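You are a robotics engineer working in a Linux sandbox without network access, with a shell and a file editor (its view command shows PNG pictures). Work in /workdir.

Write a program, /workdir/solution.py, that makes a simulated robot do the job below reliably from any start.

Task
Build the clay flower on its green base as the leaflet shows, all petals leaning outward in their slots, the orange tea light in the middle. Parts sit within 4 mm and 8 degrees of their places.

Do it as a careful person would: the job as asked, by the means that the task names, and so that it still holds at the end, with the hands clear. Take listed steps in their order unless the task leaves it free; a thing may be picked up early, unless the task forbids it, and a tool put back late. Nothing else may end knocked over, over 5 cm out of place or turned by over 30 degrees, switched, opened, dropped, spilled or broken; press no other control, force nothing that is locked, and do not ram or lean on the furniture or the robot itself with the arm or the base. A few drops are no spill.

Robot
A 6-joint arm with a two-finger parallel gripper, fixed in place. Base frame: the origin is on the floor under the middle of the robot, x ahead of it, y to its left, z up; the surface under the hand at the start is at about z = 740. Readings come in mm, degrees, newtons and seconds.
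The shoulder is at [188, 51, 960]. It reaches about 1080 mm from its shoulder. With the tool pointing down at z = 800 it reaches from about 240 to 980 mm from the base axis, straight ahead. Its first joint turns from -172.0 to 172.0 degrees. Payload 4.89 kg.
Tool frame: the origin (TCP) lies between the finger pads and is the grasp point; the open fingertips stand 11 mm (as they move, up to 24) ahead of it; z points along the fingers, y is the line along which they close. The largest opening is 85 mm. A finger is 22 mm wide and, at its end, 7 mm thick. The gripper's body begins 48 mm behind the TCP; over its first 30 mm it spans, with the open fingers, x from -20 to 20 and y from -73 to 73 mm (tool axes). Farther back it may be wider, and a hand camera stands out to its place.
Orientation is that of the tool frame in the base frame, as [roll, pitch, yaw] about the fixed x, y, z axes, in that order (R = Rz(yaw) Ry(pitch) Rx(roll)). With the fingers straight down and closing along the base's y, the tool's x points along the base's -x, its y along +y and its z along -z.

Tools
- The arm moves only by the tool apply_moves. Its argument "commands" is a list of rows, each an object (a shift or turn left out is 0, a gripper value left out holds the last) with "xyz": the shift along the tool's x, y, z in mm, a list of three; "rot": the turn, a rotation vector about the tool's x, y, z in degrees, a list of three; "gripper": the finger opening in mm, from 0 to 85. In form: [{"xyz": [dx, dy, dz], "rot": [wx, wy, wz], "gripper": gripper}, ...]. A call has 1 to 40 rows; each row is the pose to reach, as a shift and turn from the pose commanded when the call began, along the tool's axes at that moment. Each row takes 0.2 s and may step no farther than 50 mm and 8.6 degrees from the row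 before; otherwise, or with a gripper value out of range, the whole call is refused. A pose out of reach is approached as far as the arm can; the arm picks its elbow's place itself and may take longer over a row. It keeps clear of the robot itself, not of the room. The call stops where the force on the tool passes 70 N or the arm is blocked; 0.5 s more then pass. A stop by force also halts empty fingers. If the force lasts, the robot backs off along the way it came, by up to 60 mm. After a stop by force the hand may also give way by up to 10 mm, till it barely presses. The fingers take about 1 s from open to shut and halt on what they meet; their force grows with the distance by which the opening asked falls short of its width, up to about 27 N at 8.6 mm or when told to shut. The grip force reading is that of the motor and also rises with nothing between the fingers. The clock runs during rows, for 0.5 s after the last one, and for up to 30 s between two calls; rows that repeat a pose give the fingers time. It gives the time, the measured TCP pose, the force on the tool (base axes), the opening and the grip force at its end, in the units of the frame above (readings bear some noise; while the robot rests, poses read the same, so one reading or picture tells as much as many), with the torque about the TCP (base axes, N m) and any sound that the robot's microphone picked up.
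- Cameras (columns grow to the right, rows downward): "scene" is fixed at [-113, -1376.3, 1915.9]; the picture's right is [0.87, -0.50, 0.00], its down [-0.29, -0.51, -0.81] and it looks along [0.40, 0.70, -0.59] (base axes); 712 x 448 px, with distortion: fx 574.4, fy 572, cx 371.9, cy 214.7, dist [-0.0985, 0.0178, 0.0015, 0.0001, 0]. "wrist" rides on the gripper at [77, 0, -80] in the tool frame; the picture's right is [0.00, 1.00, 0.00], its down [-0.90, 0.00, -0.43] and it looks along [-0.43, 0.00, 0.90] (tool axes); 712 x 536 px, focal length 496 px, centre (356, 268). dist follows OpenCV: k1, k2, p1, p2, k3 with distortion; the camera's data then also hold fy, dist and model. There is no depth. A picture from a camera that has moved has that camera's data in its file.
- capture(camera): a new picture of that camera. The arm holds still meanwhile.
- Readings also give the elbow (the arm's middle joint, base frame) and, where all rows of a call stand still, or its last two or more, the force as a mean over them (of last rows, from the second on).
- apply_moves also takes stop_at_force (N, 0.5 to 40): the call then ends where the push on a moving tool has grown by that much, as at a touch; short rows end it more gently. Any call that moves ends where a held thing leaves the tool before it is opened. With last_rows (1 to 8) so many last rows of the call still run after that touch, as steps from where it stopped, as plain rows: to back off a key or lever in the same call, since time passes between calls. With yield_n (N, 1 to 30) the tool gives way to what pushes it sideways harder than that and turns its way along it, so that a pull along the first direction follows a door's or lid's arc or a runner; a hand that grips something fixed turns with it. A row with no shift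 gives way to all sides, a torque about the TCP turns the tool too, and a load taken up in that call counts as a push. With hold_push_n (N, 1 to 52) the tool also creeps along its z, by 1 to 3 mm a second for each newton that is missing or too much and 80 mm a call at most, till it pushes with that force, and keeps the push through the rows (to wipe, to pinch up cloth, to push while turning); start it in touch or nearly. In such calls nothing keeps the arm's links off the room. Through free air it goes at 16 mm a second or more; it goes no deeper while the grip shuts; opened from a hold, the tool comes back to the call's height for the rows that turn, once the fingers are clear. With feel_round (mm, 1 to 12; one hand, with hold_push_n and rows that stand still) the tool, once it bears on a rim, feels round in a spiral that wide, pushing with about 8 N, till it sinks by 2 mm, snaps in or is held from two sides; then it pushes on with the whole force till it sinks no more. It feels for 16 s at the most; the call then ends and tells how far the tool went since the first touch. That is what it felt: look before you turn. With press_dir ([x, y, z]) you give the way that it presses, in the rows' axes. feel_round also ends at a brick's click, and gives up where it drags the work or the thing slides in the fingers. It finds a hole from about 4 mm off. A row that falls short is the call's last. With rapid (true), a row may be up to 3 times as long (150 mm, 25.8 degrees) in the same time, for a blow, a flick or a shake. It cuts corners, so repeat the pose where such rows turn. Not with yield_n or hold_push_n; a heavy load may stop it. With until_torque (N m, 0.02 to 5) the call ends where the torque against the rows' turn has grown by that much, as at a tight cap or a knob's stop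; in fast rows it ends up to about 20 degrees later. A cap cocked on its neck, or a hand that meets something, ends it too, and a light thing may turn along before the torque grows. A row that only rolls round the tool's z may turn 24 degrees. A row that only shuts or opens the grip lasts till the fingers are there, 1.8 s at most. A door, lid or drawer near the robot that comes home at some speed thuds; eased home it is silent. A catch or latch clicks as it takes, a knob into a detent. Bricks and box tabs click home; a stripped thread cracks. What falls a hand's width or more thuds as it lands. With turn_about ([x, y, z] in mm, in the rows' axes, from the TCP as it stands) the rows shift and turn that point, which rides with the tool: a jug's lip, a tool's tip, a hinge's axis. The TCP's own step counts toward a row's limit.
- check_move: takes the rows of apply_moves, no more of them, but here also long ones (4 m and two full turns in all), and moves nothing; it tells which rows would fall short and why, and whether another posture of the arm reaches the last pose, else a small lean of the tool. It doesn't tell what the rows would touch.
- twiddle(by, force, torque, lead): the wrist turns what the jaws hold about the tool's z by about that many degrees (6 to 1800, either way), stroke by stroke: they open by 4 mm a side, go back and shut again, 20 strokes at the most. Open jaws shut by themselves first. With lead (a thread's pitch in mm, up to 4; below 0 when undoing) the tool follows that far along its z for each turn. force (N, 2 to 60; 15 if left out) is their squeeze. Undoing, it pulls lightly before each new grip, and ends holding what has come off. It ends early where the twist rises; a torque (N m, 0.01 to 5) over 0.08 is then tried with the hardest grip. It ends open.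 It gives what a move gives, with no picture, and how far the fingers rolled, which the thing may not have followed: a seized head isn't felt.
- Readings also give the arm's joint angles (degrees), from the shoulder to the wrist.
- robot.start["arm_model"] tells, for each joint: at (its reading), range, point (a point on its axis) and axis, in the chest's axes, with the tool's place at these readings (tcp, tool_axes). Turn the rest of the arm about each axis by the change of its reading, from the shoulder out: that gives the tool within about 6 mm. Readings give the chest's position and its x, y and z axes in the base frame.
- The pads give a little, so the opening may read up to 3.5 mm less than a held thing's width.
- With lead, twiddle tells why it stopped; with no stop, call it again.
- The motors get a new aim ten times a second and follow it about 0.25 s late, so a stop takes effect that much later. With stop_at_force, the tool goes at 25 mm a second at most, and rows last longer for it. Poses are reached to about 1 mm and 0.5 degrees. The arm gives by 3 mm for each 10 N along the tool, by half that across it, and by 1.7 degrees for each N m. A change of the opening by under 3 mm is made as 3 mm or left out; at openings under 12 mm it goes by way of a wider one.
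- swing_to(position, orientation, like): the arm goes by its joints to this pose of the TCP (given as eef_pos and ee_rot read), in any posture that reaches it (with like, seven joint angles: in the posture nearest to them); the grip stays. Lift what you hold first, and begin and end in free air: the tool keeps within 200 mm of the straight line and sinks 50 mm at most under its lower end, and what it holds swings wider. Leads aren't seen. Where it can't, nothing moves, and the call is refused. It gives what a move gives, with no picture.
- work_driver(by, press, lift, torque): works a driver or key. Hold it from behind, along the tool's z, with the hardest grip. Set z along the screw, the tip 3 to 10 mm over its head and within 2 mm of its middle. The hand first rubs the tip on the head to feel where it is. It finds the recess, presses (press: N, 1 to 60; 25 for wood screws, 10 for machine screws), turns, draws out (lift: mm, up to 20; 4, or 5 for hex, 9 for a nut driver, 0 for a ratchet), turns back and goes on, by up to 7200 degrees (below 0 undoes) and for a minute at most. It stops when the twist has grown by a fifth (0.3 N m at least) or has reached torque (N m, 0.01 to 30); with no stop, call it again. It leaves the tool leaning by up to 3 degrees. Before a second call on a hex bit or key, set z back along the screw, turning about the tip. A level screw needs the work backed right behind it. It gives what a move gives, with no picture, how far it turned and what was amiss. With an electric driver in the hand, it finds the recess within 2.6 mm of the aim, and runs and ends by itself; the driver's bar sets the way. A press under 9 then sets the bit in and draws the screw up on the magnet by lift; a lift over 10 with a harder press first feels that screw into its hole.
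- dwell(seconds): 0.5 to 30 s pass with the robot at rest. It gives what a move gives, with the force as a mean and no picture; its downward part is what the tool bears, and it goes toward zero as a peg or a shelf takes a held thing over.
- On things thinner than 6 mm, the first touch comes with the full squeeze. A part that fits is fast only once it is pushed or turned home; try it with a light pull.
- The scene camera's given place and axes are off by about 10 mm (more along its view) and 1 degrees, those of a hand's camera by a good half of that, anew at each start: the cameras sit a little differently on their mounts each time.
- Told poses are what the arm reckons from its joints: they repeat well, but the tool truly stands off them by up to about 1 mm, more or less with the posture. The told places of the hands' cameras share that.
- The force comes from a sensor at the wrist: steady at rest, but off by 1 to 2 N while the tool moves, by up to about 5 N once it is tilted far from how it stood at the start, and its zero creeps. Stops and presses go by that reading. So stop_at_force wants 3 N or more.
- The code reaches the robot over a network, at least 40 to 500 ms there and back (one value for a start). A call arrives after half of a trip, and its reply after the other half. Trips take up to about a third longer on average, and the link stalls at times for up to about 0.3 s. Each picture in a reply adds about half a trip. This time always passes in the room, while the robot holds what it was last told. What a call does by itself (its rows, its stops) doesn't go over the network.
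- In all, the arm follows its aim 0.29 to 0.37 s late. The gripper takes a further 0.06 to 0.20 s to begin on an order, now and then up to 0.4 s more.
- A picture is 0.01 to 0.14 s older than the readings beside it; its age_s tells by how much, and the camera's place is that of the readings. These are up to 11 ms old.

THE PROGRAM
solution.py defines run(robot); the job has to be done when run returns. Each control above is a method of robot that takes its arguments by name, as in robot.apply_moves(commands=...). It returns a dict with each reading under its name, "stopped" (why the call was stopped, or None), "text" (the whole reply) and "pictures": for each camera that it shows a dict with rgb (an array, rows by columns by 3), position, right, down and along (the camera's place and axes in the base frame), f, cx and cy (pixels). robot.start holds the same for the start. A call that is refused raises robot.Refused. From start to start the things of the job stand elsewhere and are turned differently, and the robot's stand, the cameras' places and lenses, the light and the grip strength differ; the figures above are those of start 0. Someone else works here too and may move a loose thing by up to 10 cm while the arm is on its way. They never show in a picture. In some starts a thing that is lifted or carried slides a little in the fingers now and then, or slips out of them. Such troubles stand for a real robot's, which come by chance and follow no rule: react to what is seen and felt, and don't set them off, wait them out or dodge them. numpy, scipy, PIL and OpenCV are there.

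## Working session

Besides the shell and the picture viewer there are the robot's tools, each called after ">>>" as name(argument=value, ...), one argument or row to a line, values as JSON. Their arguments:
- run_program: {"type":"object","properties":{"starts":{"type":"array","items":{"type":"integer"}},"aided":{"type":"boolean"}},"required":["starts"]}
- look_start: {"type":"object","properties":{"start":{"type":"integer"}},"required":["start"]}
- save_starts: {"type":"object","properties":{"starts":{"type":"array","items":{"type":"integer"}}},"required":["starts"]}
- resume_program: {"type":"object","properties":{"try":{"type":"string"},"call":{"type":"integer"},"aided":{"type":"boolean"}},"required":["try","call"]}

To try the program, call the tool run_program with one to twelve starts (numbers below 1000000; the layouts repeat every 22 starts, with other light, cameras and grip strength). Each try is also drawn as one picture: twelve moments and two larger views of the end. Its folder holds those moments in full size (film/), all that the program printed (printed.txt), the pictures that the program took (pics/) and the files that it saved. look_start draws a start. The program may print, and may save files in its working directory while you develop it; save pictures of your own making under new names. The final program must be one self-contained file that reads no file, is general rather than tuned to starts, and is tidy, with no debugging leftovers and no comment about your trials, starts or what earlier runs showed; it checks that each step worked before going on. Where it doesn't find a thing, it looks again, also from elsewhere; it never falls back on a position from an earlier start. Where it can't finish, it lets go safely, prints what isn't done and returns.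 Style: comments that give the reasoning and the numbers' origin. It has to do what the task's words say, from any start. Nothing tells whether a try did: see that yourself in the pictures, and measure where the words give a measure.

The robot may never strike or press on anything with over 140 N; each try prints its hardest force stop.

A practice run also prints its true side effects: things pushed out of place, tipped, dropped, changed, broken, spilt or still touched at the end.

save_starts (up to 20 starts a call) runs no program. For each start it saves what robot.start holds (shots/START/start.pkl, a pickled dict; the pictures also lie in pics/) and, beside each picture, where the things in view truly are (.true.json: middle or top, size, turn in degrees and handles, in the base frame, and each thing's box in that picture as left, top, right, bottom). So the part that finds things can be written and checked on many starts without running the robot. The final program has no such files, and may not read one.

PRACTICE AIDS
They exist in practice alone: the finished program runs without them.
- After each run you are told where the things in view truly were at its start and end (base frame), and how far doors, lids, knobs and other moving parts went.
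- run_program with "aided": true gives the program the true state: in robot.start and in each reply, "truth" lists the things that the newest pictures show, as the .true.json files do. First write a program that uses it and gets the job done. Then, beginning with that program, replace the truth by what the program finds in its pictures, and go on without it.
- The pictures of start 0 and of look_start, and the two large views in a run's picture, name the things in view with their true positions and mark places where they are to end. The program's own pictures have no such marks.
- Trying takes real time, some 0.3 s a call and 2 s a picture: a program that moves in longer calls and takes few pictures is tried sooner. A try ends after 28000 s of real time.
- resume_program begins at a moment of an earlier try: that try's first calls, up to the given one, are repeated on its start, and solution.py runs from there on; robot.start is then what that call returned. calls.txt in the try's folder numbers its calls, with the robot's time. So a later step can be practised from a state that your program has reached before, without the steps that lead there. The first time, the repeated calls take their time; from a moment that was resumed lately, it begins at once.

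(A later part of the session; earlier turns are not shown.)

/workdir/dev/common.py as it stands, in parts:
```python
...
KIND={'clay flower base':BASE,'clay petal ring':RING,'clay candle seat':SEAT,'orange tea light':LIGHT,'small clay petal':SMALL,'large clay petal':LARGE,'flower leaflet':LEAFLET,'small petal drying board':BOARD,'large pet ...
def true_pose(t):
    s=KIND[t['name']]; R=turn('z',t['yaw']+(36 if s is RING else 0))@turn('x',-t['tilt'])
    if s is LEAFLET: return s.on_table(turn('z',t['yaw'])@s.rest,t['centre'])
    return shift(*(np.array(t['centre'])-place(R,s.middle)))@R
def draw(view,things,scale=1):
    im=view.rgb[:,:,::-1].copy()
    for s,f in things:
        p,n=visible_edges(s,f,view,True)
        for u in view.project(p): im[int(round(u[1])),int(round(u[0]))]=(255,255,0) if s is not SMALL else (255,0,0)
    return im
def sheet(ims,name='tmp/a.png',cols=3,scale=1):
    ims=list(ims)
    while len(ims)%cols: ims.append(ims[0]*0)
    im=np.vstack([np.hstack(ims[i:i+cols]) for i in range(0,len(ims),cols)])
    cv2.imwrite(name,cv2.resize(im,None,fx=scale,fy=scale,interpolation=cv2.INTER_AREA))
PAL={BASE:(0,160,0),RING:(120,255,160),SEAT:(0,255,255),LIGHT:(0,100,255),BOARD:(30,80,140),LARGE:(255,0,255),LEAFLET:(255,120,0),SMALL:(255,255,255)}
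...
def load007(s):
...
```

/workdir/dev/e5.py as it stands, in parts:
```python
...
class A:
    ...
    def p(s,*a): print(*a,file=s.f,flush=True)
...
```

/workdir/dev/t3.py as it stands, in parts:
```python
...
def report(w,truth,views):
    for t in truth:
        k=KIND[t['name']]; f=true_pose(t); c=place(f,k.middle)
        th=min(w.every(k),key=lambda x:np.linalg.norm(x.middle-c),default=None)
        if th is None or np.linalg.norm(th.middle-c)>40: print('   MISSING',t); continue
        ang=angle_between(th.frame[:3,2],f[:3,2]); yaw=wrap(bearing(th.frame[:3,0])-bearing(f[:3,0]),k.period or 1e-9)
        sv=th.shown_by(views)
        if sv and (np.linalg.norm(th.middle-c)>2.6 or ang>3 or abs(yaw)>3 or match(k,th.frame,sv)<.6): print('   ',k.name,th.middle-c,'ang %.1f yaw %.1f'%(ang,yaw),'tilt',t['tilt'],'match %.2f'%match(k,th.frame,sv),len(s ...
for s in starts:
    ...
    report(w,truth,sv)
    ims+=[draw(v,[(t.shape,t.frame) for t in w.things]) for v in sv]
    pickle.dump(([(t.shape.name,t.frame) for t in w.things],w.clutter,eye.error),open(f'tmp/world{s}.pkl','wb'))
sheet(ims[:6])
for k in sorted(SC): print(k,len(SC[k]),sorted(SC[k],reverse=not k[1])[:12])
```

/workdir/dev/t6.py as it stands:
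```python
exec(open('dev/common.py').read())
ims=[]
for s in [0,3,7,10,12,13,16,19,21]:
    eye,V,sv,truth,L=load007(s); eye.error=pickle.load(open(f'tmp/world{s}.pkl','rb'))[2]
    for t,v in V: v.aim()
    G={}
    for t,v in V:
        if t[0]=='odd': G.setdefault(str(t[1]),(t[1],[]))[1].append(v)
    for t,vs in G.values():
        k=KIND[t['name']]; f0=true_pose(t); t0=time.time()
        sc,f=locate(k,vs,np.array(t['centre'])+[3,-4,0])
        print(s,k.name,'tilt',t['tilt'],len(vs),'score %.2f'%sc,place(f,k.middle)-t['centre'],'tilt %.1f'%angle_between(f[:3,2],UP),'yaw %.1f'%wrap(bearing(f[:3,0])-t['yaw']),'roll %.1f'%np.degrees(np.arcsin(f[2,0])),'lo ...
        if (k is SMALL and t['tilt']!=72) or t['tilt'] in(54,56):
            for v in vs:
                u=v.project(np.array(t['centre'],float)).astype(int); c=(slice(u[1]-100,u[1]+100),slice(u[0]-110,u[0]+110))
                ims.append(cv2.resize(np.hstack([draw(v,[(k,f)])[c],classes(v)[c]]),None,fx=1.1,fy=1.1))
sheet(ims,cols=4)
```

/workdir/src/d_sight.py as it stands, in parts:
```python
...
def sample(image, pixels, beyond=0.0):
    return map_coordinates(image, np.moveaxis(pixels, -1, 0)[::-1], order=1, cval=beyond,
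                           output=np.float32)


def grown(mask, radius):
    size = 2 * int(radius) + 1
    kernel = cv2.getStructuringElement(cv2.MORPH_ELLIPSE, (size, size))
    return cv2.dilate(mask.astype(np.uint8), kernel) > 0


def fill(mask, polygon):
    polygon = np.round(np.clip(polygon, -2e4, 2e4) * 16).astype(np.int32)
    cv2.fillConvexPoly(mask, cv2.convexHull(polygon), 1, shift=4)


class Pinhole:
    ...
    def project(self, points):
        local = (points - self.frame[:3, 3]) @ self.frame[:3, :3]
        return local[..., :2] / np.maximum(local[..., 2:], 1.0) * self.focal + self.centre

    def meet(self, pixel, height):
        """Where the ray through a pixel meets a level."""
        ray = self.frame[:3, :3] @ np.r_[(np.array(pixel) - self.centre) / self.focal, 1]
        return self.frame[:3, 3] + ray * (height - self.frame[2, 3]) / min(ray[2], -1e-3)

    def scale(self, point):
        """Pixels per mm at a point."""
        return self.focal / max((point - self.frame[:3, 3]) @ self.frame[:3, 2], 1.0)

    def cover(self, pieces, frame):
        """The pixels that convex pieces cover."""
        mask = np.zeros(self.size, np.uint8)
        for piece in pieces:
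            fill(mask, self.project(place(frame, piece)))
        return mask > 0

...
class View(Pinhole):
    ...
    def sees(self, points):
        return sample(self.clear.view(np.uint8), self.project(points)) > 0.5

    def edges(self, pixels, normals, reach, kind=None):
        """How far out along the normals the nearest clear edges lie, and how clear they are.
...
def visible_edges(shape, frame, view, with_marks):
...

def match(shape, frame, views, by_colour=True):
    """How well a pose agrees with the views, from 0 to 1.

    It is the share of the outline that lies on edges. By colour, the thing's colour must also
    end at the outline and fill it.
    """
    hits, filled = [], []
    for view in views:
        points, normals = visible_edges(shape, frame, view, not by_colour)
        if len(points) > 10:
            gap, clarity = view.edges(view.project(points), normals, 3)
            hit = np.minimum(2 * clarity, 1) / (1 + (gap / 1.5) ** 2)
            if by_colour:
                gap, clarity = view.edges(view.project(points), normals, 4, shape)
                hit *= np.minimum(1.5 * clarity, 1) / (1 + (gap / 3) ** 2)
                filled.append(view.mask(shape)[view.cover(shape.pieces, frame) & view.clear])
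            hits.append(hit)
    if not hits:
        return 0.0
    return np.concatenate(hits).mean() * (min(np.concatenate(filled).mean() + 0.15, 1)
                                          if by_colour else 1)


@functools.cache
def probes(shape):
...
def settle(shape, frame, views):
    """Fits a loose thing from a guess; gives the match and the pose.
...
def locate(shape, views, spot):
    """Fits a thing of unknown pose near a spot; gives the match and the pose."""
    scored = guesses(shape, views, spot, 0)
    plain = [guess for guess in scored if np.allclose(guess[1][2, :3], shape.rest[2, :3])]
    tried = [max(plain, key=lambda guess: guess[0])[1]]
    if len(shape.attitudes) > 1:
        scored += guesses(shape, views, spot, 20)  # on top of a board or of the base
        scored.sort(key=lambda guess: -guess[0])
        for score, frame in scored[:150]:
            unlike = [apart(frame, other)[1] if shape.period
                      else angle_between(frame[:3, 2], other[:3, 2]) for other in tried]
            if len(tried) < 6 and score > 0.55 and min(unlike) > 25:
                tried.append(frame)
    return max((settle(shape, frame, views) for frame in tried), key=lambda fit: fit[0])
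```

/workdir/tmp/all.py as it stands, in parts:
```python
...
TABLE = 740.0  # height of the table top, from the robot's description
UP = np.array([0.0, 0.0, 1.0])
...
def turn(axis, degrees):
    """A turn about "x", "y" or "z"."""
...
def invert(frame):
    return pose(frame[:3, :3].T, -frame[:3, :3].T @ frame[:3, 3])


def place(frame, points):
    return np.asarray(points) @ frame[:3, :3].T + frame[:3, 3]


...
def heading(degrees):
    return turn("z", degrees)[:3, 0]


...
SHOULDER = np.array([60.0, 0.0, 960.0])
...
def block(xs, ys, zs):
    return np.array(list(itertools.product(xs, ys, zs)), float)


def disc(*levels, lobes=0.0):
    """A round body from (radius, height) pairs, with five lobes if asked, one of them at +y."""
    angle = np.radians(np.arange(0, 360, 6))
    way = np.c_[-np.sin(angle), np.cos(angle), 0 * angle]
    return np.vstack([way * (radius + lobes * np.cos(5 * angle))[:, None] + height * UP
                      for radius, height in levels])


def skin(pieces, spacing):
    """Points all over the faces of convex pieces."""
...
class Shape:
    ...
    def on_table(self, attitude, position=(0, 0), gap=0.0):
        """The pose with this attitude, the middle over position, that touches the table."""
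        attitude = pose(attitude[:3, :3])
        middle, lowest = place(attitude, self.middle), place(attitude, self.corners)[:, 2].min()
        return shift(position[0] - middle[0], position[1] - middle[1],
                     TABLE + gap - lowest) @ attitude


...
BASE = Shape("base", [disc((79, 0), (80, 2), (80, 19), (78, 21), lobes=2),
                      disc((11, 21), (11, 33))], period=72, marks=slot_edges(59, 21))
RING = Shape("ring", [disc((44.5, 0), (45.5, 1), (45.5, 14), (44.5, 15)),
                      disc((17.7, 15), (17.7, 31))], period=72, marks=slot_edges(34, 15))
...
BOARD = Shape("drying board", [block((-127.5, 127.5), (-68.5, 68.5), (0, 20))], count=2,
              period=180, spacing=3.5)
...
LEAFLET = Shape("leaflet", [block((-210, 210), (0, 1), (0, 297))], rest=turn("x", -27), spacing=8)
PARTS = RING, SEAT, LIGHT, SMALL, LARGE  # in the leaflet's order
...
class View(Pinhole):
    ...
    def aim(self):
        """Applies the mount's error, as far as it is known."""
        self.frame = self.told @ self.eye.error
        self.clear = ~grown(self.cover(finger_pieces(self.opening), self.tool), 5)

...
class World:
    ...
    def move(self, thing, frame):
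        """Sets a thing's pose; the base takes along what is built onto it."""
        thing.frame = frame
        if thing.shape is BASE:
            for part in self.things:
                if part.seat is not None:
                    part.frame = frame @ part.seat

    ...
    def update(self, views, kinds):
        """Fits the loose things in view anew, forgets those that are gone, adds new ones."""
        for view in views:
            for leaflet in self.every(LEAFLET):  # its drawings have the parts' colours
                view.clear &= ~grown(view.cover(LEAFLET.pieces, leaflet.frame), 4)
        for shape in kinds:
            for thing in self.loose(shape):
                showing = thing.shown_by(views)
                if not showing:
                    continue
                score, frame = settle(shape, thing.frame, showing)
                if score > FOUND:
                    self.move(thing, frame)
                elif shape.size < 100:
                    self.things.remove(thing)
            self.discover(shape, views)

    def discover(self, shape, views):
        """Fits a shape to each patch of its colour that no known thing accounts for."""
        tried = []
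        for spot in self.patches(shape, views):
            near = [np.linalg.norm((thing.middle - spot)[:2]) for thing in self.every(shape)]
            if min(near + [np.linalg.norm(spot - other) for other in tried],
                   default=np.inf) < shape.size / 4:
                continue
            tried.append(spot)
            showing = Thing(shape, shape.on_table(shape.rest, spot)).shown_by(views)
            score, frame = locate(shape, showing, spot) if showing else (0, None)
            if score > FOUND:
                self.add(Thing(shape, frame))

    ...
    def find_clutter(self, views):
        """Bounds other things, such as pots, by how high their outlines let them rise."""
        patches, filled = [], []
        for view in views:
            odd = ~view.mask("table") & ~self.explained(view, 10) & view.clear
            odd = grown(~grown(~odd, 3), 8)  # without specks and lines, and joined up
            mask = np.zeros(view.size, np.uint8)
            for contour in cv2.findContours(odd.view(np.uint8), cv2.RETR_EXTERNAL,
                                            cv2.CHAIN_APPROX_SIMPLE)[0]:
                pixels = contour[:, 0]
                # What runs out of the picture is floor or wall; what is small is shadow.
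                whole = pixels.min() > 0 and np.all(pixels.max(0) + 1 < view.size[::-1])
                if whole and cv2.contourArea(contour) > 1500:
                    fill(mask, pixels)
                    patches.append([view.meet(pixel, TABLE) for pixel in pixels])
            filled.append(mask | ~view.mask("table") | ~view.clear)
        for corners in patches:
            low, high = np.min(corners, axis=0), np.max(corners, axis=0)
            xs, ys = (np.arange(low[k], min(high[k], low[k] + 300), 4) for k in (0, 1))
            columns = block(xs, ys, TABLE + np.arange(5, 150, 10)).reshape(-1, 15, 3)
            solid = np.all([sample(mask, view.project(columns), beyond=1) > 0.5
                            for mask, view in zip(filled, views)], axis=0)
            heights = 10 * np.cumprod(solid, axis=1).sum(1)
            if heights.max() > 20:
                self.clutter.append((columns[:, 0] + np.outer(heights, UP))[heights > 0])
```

View /workdir/tmp/a.png

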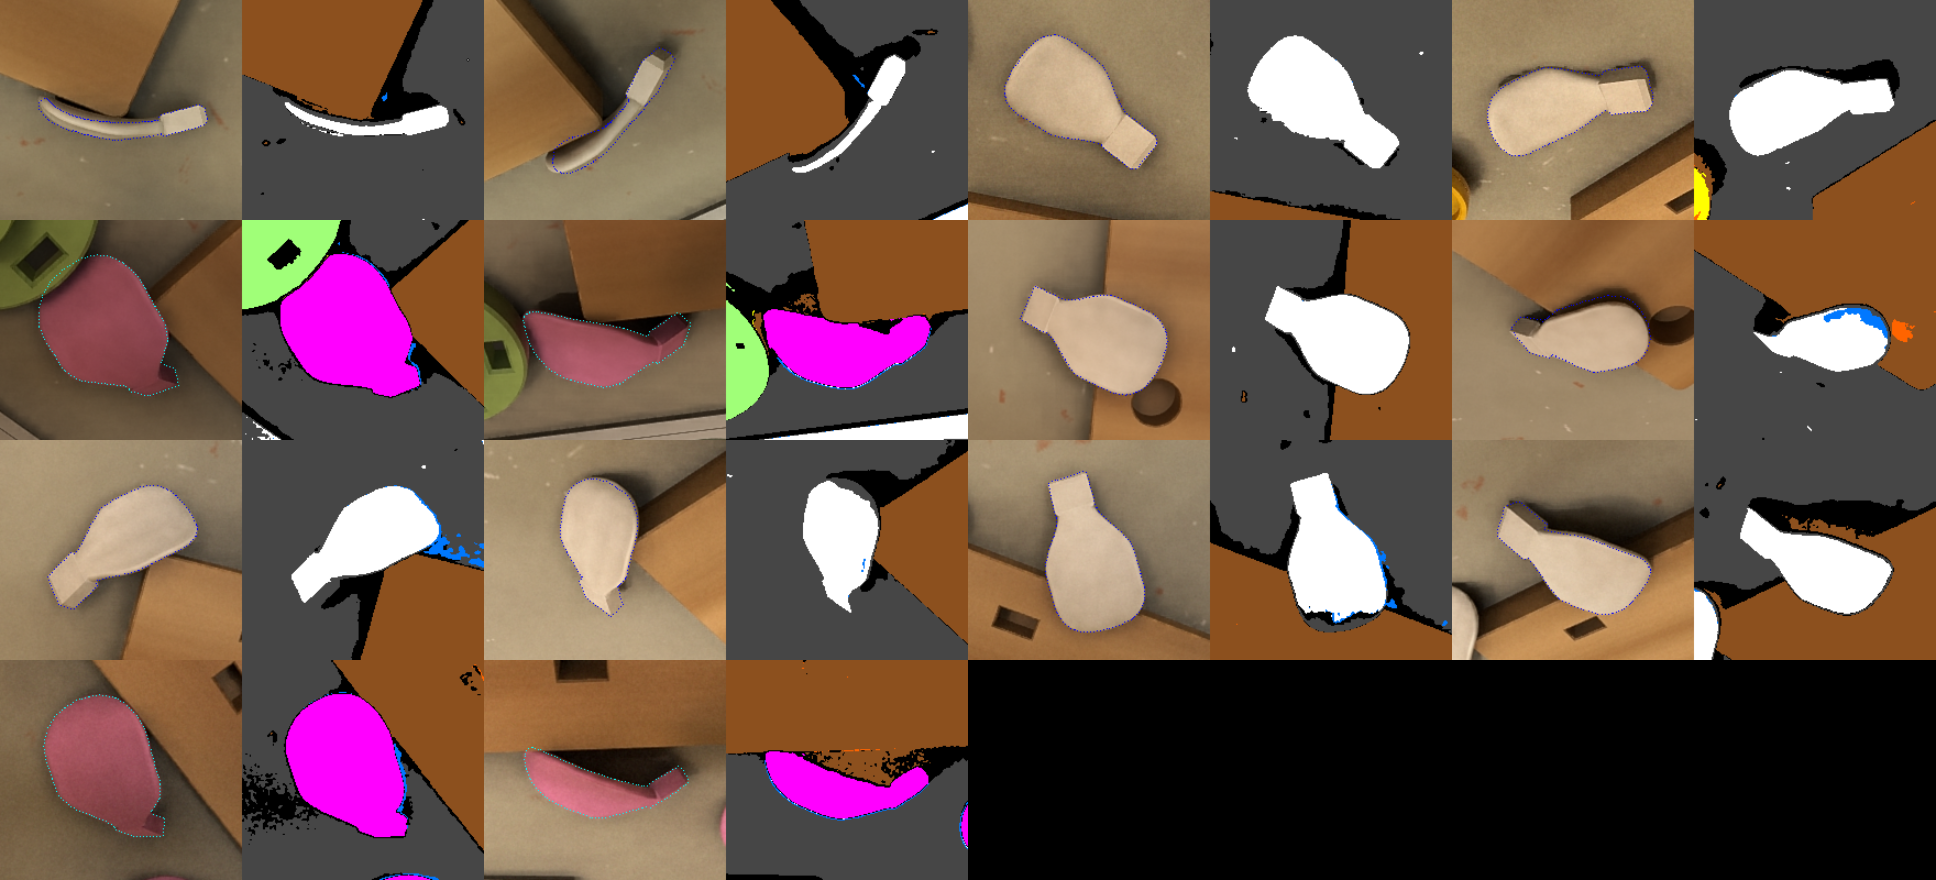

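```bash
cd /workdir && python - <<'EOF'
s=open('src/d_sight.py').read()
a=s.index("def match("); b=s.index("@functools.cache")
s=s[:a]+'''def match(shape, frame, views, by_colour=True):
    """How well a pose agrees with the views, from 0 to 1.

    It is the share of the outline that lies on edges. By colour, the thing's colour must also
    fill the outline and not run on beyond it.
    """
    hits, filled = [], []
    for view in views:
        points, normals = visible_edges(shape, frame, view, not by_colour)
        if len(points) > 10:
            pixels = view.project(points)
            gap, clarity = view.edges(pixels, normals, 3)
            hit = np.minimum(2 * clarity, 1) / (1 + (gap / 1.5) ** 2)
            if by_colour:
                hit *= 1 - sample(view.mask(shape).view(np.uint8), pixels + 3 * normals)
                filled.append(view.mask(shape)[view.cover(shape.pieces, frame) & view.clear])
            hits.append(hit)
    if not hits:
        return 0.0
    return np.concatenate(hits).mean() * (np.concatenate(filled).mean() ** 0.5 if filled else 1)


'''+s[b:]
s=s.replace("score > 0.55 and","score > 0.3 and")
open('src/d_sight.py','w').write(s)
EOF
cat > src/e_world.py <<'EOF'


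# ---------------------------------------------------------------- what is known of the table

# A right fit matches with 0.65 to 0.9. Below that, a patch may still be a part that lies in
# shade, and is kept for a closer look.
SURE, POSSIBLE = 0.62, 0.3


class Thing:
    def __init__(self, shape, frame, score=1.0):
        self.shape, self.frame, self.score = shape, frame, score
        self.seat = None  # once built in: its pose on the base

    @property
    def middle(self):
        return place(self.frame, self.shape.middle)

    def shown_by(self, views):
        points = place(self.frame, self.shape.skin[::40])
        share = 0.6 if self.shape.size < 110 else 0.15
        return [view for view in views if view.sees(points).mean() > share]


class World:
    def __init__(self):
        self.things = []
        self.clutter = []  # for each unknown thing, points on its top

    def every(self, shape):
        return [thing for thing in self.things if thing.shape is shape]

    def loose(self, shape):
        return [thing for thing in self.every(shape) if thing.seat is None]

    def move(self, thing, frame):
        """Sets a thing's pose; the base takes along what is built onto it."""
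        thing.frame = frame
        if thing.shape is BASE:
            for part in self.things:
                if part.seat is not None:
                    part.frame = frame @ part.seat

    def explained(self, view, things):
        """The pixels that these things cover, as far as they are sure."""
        mask = np.zeros(view.size, bool)
        for thing in things:
            ahead = place(invert(view.frame), place(thing.frame, thing.shape.corners))[:, 2] > 0
            if thing.score > SURE and ahead.all():
                mask |= view.cover(thing.shape.pieces, thing.frame)
        return mask

    def update(self, views, kinds):
        """Fits the loose things in view anew, forgets parts that are gone, adds new ones."""
        for view in views:  # the leaflet's drawings have the parts' colours
            view.clear &= ~grown(self.explained(view, self.every(LEAFLET)), 4)
        for shape in kinds:
            for thing in self.loose(shape):
                showing = thing.shown_by(views)
                if not showing:
                    continue
                score, frame = settle(shape, thing.frame, showing)
                if score > SURE:
                    thing.score = score
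                    self.move(thing, frame)
                elif shape in PARTS:
                    self.things.remove(thing)
            self.discover(shape, views)

    def discover(self, shape, views):
        """Fits a shape to each patch of its colour that no known thing accounts for."""
        tried = []
        for spot in self.patches(shape, views):
            known = [place(thing.frame, shape.skin) for thing in self.every(shape)
                     if thing.score > SURE]
            if any(np.linalg.norm(points - spot, axis=-1).min() < 12 for points in known + tried):
                continue
            tried.append(spot)
            showing = Thing(shape, shape.on_table(shape.rest, spot)).shown_by(views)
            score, frame = locate(shape, showing, spot) if showing else (0, None)
            if score > (POSSIBLE if shape in PARTS else 0.5):
                self.add(Thing(shape, frame, score if shape in PARTS else 1.0))

    def patches(self, shape, views):
        """The middles of patches of a shape's colour on the table, the fattest first."""
        width = np.ptp(shape.corners[:, 0 if shape.period == 360 else 1])
        circle = disc((shape.size * 0.7, 0))
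        spots = []
        for view in views:
            mask = view.mask(shape) & view.clear & ~self.explained(view, self.every(shape))
            mask = cv2.morphologyEx(mask.view(np.uint8), cv2.MORPH_CLOSE, np.ones((3, 3)))
            depth = cv2.distanceTransform(np.pad(mask, 1), cv2.DIST_L2, 5)[1:-1, 1:-1]
            ground = view.mask("table") | view.mask(BOARD) | view.mask(BASE) | view.mask(RING)
            for _ in range(8):
                _, peak, _, pixel = cv2.minMaxLoc(depth)
                cv2.circle(depth, pixel, int(peak * 1.8) + 1, 0, -1)
                spot = view.meet(pixel, TABLE + 12)
                fatness = 2 * peak / view.scale(spot) / width
                around = sample(ground.view(np.uint8), view.project(spot + circle), beyond=0.3)
                # A petal on its side shows a sixth of its width; the arm reaches 1100 mm.
                if (0.16 < fatness < 1.5 and around.mean() > 0.35
                        and np.linalg.norm((spot - SHOULDER)[:2]) < 1200):
                    spots.append((fatness, spot))
        return [spot for _, spot in sorted(spots, key=lambda pair: -pair[0])]

    def add(self, new):
        kin = sorted(self.every(new.shape), key=lambda old: np.linalg.norm(old.middle - new.middle))
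        same = kin and np.linalg.norm(kin[0].middle - new.middle) < new.shape.size / 4
        # Parts are forgotten where they are missed; a base or board too many has been moved.
        if same or (new.shape not in PARTS and len(kin) == new.shape.count):
            if kin[0].seat is None and new.score >= kin[0].score or new.shape not in PARTS:
                kin[0].score = new.score
                self.move(kin[0], new.frame)
        else:
            self.things.append(new)
        if new.score > SURE:
            self.clutter = [points for points in self.clutter
                            if np.linalg.norm((points.mean(0) - new.middle)[:2]) > 30]

    def find_leaflet(self, views, base):
        """Of the sheets in view, the flower's own leaflet is the one near the base."""
        fits = [(0.0, None)]
        for view in views:
            paper = (view.mask(LEAFLET) & view.clear).view(np.uint8)
            _, _, boxes, middles = cv2.connectedComponentsWithStats(paper)
            for box, middle in zip(boxes[1:], middles[1:]):
                spot = view.meet(middle, TABLE + 100)
                if box[cv2.CC_STAT_AREA] > 5000 and np.linalg.norm(spot - base) < 650:
                    fits.append(locate(LEAFLET, views, spot))
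        score, frame = max(fits, key=lambda fit: fit[0])
        if score > 0.25:  # half of it is drawings, which count against the match
            self.things.append(Thing(LEAFLET, frame))

    def find_clutter(self, views):
        """Bounds other things, such as pots, by how high their outlines let them rise."""
        patches, filled = [], []
        for view in views:
            odd = ~view.mask("table") & ~grown(self.explained(view, self.things), 12) & view.clear
            odd = grown(~grown(~odd, 3), 8)  # without specks and lines, and joined up
            mask = np.zeros(view.size, np.uint8)
            for contour in cv2.findContours(odd.view(np.uint8), cv2.RETR_EXTERNAL,
                                            cv2.CHAIN_APPROX_SIMPLE)[0]:
                pixels = contour[:, 0]
                # What runs out of the picture is floor or wall; what is small is shadow.
                whole = pixels.min() > 0 and np.all(pixels.max(0) + 1 < view.size[::-1])
                if whole and cv2.contourArea(contour) > 1500:
                    fill(mask, pixels)
                    patches.append([view.meet(pixel, TABLE) for pixel in pixels])
            filled.append(mask | ~view.mask("table") | ~view.clear)
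        for corners in patches:
            low, high = np.min(corners, axis=0), np.max(corners, axis=0)
            xs, ys = (np.arange(low[k], min(high[k], low[k] + 300), 4) for k in (0, 1))
            columns = block(xs, ys, TABLE + np.arange(5, 150, 10)).reshape(-1, 15, 3)
            solid = np.all([sample(mask, view.project(columns), beyond=1) > 0.5
                            for mask, view in zip(filled, views)], axis=0)
            heights = 10 * np.cumprod(solid, axis=1).sum(1)
            if heights.max() > 20:
                self.clutter.append((columns[:, 0] + np.outer(heights, UP))[heights > 0])
EOF
python - <<'EOF'
s=open('/workdir/dev/common.py').read()
s=s.replace("""    if s is LEAFLET: return s.on_table(turn('z',t['yaw'])@s.rest,t['centre'])""","""    if s is LEAFLET: return s.on_table(turn('z',t['yaw'])@s.rest,np.array(t['centre'])-29*heading(t['yaw']+90))""")
s+='''
def topmap(w,truth=()):
    im=np.zeros((1000,1000,3),np.uint8); P=lambda p:(np.clip((500-p[...,1]/2.4).astype(int),0,999),np.clip((870-p[...,0]/1.6).astype(int),0,999))
    P=lambda p:(np.clip((750-p[...,0]/2).astype(int),0,999),np.clip((550-p[...,1]/2).astype(int),0,999))
    for c in w.clutter:
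        for dx in (0,2):
            for dy in (0,2): im[P(c+(dx,dy,0))]=np.clip((c[:,2:]-740)*1.5+30,0,255)*[.3,.3,1]
    for t in w.things: im[P(place(t.frame,t.shape.skin))]=np.array(PAL[t.shape])*(1 if t.score>SURE else .4)
    cv2.circle(im,(550,720),40,(99,99,99),1)
    return im[50:900]
'''
open('/workdir/dev/common.py','w').write(s)
s=open('/workdir/dev/t3.py').read()
s=s.replace("ims+=[draw(v,[(t.shape,t.frame) for t in w.things]) for v in sv]","ims.append(topmap(w))").replace("sheet(ims[:6])","sheet(ims,scale=.66)").replace(">2.6 or ang>3 or abs(yaw)>3",">4 or ang>8 or abs(yaw)>5")
s=s.replace("([(t.shape.name,t.frame) for t","([(t.shape.name,t.frame,t.score) for t")
open('/workdir/dev/t3.py','w').write(s)
EOF
time python dev/t3.py; python dev/t6.py | cut -c1-60 | awk '{printf "%s %s %s %s; ", $1,$2,$5,$8}'; 
```

```text
0 calib [ 0.13 -3.5  -2.35 -0.46  0.3  -0.2 ] match 0.88 t 0.7
   leaflet t 1.1
   [1, 1, 1, 2, 7, 6, 2, 1] [(1024, -716, 155), (964, -539, 155), (551, -793, 75), (1039, 159, 155), (780, 638, 35)] t 8.4
3 calib [-2.82  4.19  1.61 -0.11 -0.41 -0.33] match 0.89 t 0.7
   leaflet t 1.0
   [1, 1, 1, 2, 13, 6, 2, 1] [(1191, 406, 155), (1021, 480, 155), (992, 36, 75), (913, 7, 85)] t 10.3
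7 calib [ 1.13 -0.62 14.95 -0.3   0.24  0.07] match 0.89 t 0.7
   leaflet t 1.0
   [1, 2, 1, 4, 20, 6, 2, 1] [(1184, 507, 105), (1094, 486, 145), (1026, 541, 125), (950, 42, 75)] t 16.9
    small petal [-7.05 -0.84  8.29] ang 31.7 yaw -34.2 tilt 77 match 0.39 3
   MISSING {'name': 'flower leaflet', 'centre': [684.0, 802.0, 873.0], 'size': [420.0, 193.0, 265.0], 'yaw': -39.0, 'tilt': 0, 'foot_top_z': [740.0, 1005.0]}
10 calib [ 0.64  4.75 -5.07 -0.73  0.2  -0.08] match 0.90 t 0.7
   leaflet t 1.3
   [1, 1, 1, 2, 5, 5, 2, 1] [] t 9.3
    large petal [ 4.12  8.08 -9.06] ang 3.2 yaw -1.7 tilt 34 match 0.95 1
12 calib [-2.75 -5.4  20.71 -0.33  0.04  0.03] match 0.89 t 0.7
   leaflet t 1.1
   [1, 1, 1, 1, 6, 6, 2, 1] [(969, -831, 155), (997, -160, 155)] t 9.2
13 calib [-3.04  2.28 12.63  0.08 -0.34 -0.81] match 0.89 t 0.6
   leaflet t 1.0
   [1, 1, 1, 2, 12, 6, 2, 1] [(1321, 270, 155), (1104, 500, 115), (1171, 403, 155), (1024, 486, 155), (953, 541, 135), (956, 70, 75), (879, 41, 85)] t 10.7
    small petal [ 1.3  -1.29  1.41] ang 155.5 yaw -0.1 tilt 103 match 0.85 2
16 calib [-5.86 -2.78 -4.77  0.28  0.32  0.29] match 0.88 t 0.7
   leaflet t 1.0
   [1, 2, 1, 1, 11, 6, 2, 1] [(1109, 460, 155), (990, 513, 155), (-289, 896, 155)] t 10.6
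    large petal [-0.32  0.08 -0.43] ang 10.7 yaw -0.3 tilt 54 match 0.87 1
   MISSING {'name': 'flower leaflet', 'centre': [606.0, 835.0, 873.0], 'size': [420.0, 193.0, 265.0], 'yaw': -42.0, 'tilt': 0, 'foot_top_z': [740.0, 1005.0]}
19 calib [-5.32  0.76  3.02 -0.13  0.17 -0.19] match 0.88 t 0.7
   leaflet t 1.2
   [1, 1, 1, 2, 10, 6, 2, 1] [(528, -1038, 155), (662, -844, 155), (1251, 567, 155)] t 11.4
    small petal [ 0.3  -0.72  1.75] ang 12.9 yaw -0.5 tilt 76 match 0.85 2
21 calib [ 1.14 -2.32 -5.14 -0.45 -0.24  0.05] match 0.88 t 0.7
   leaflet t 1.1
   [1, 1, 1, 1, 13, 5, 2, 1] [(844, 78, 75), (1081, 478, 155), (949, 555, 155), (-332, 947, 155), (-274, 457, 135)] t 10.6
    large petal [-0.66  0.03  0.54] ang 19.2 yaw 0.1 tilt 56 match 0.88 2
    large petal [ 0.27  5.21 -9.31] ang 4.5 yaw -0.8 tilt 37 match 0.79 2
('candle seat', np.True_) 9 [0.78, 0.83, 0.84, 0.84, 0.84, 0.85, 0.85, 0.86, 0.88]
('drying board', np.False_) 1 [0.3]
('drying board', np.True_) 18 [0.63, 0.63, 0.64, 0.67, 0.69, 0.71, 0.72, 0.73, 0.73, 0.73, 0.73, 0.74]
('large petal', np.False_) 13 [0.86, 0.61, 0.39, 0.37, 0.35, 0.35, 0.34, 0.34, 0.3, 0.29, 0.27, 0.25]
('large petal', np.True_) 44 [0.81, 0.82, 0.83, 0.83, 0.83, 0.83, 0.83, 0.84, 0.84, 0.84, 0.84, 0.84]
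('leaflet', np.False_) 27 [0.61, 0.61, 0.44, 0.44, 0.42, 0.41, 0.39, 0.38, 0.36, 0.36, 0.33, 0.25]
('leaflet', np.True_) 10 [0.46, 0.46, 0.47, 0.47, 0.51, 0.51, 0.55, 0.59, 0.59, 0.61]
('ring', np.False_) 11 [0.34, 0.34, 0.33, 0.33, 0.33, 0.28, 0.27, 0.27, 0.25, 0.25, 0.18]
('ring', np.True_) 9 [0.71, 0.81, 0.86, 0.86, 0.88, 0.92, 0.92, 0.92, 0.93]
('small petal', np.False_) 83 [0.63, 0.56, 0.56, 0.56, 0.54, 0.53, 0.5, 0.49, 0.47, 0.47, 0.46, 0.45]
('small petal', np.True_) 45 [0.45, 0.76, 0.78, 0.81, 0.81, 0.81, 0.82, 0.83, 0.84, 0.85, 0.85, 0.85]
('tea light', np.False_) 31 [0.64, 0.64, 0.61, 0.54, 0.54, 0.54, 0.49, 0.48, 0.38, 0.23, 0.22, 0.21]
('tea light', np.True_) 9 [0.77, 0.79, 0.8, 0.82, 0.83, 0.83, 0.84, 0.85, 0.87]
0 large 36 0.80; 0 small 72 0.80; 3 large 34 0.80; 3 large 37 0.88; 3 small 72 0.86; 7 large 35 0.80; 7 large 37 0.81; 7 small 77 0.47; 10 large 34 0.89; 10 large 34 0.81; 10 small 72 0.76; 12 small 72 0.85; 13 large 36 0.86; 13 small 103 0.79; 13 small 72 0.85; 16 large 54 0.78; 16 small 47 0.69; 16 small 72 0.76; 19 small 76 0.80; 19 small 52 0.80; 19 small 72 0.79; 21 large 56 0.84; 21 large 37 0.83; 21 small 72 0.81; 
real	1m40.562s
user	1m38.515s
sys	0m0.464s
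```

View /workdir/tmp/a.png

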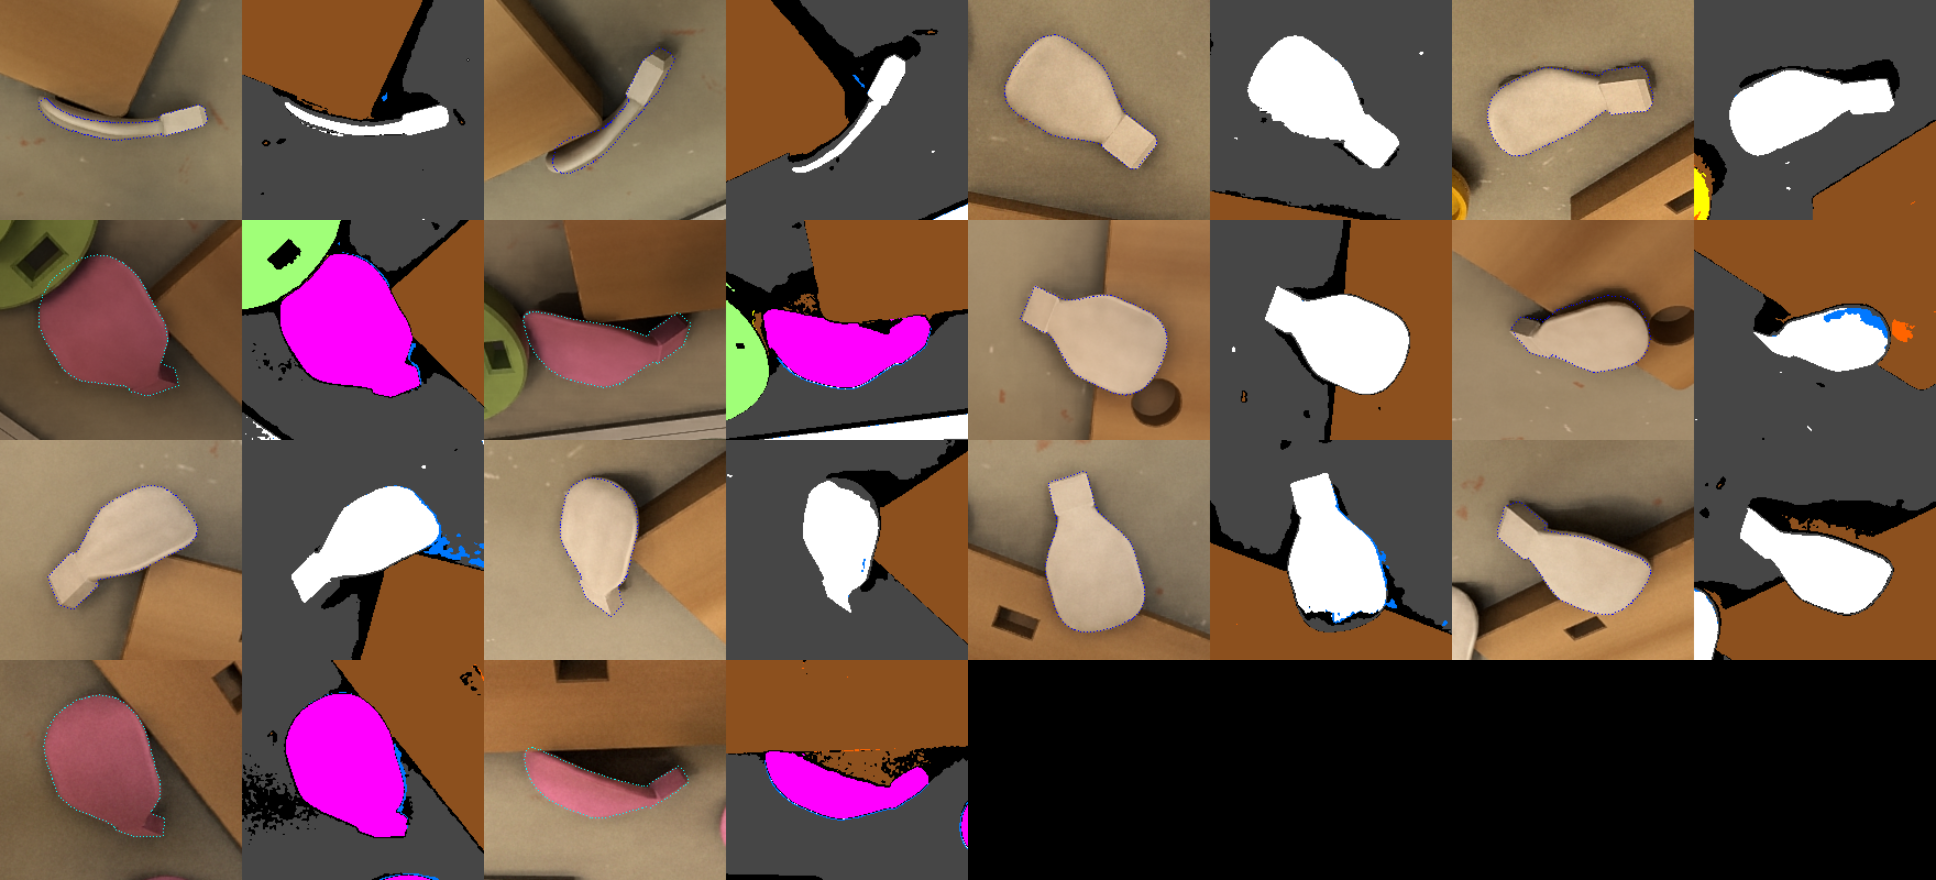

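```bash
cd /workdir && cat > dev/t7.py <<'EOF'
exec(open('dev/common.py').read())
ims=[]; N={k.name:k for k in KIND.values()}
for s,ks in [(0,(2,3,4)),(7,(2,3,4)),(16,(2,3,4))]:
    eye,V,sv,truth,L=load007(s); T,cl,eye.error=pickle.load(open(f'tmp/world{s}.pkl','rb'))
    for t,v in V: v.aim()
    ims+=[draw(sv[k],[(N[n],f) for n,f,sc in T]) for k in ks]
sheet(ims,'tmp/b.png',scale=.9)
EOF
python dev/t7.py
```

```text
(no output)
```

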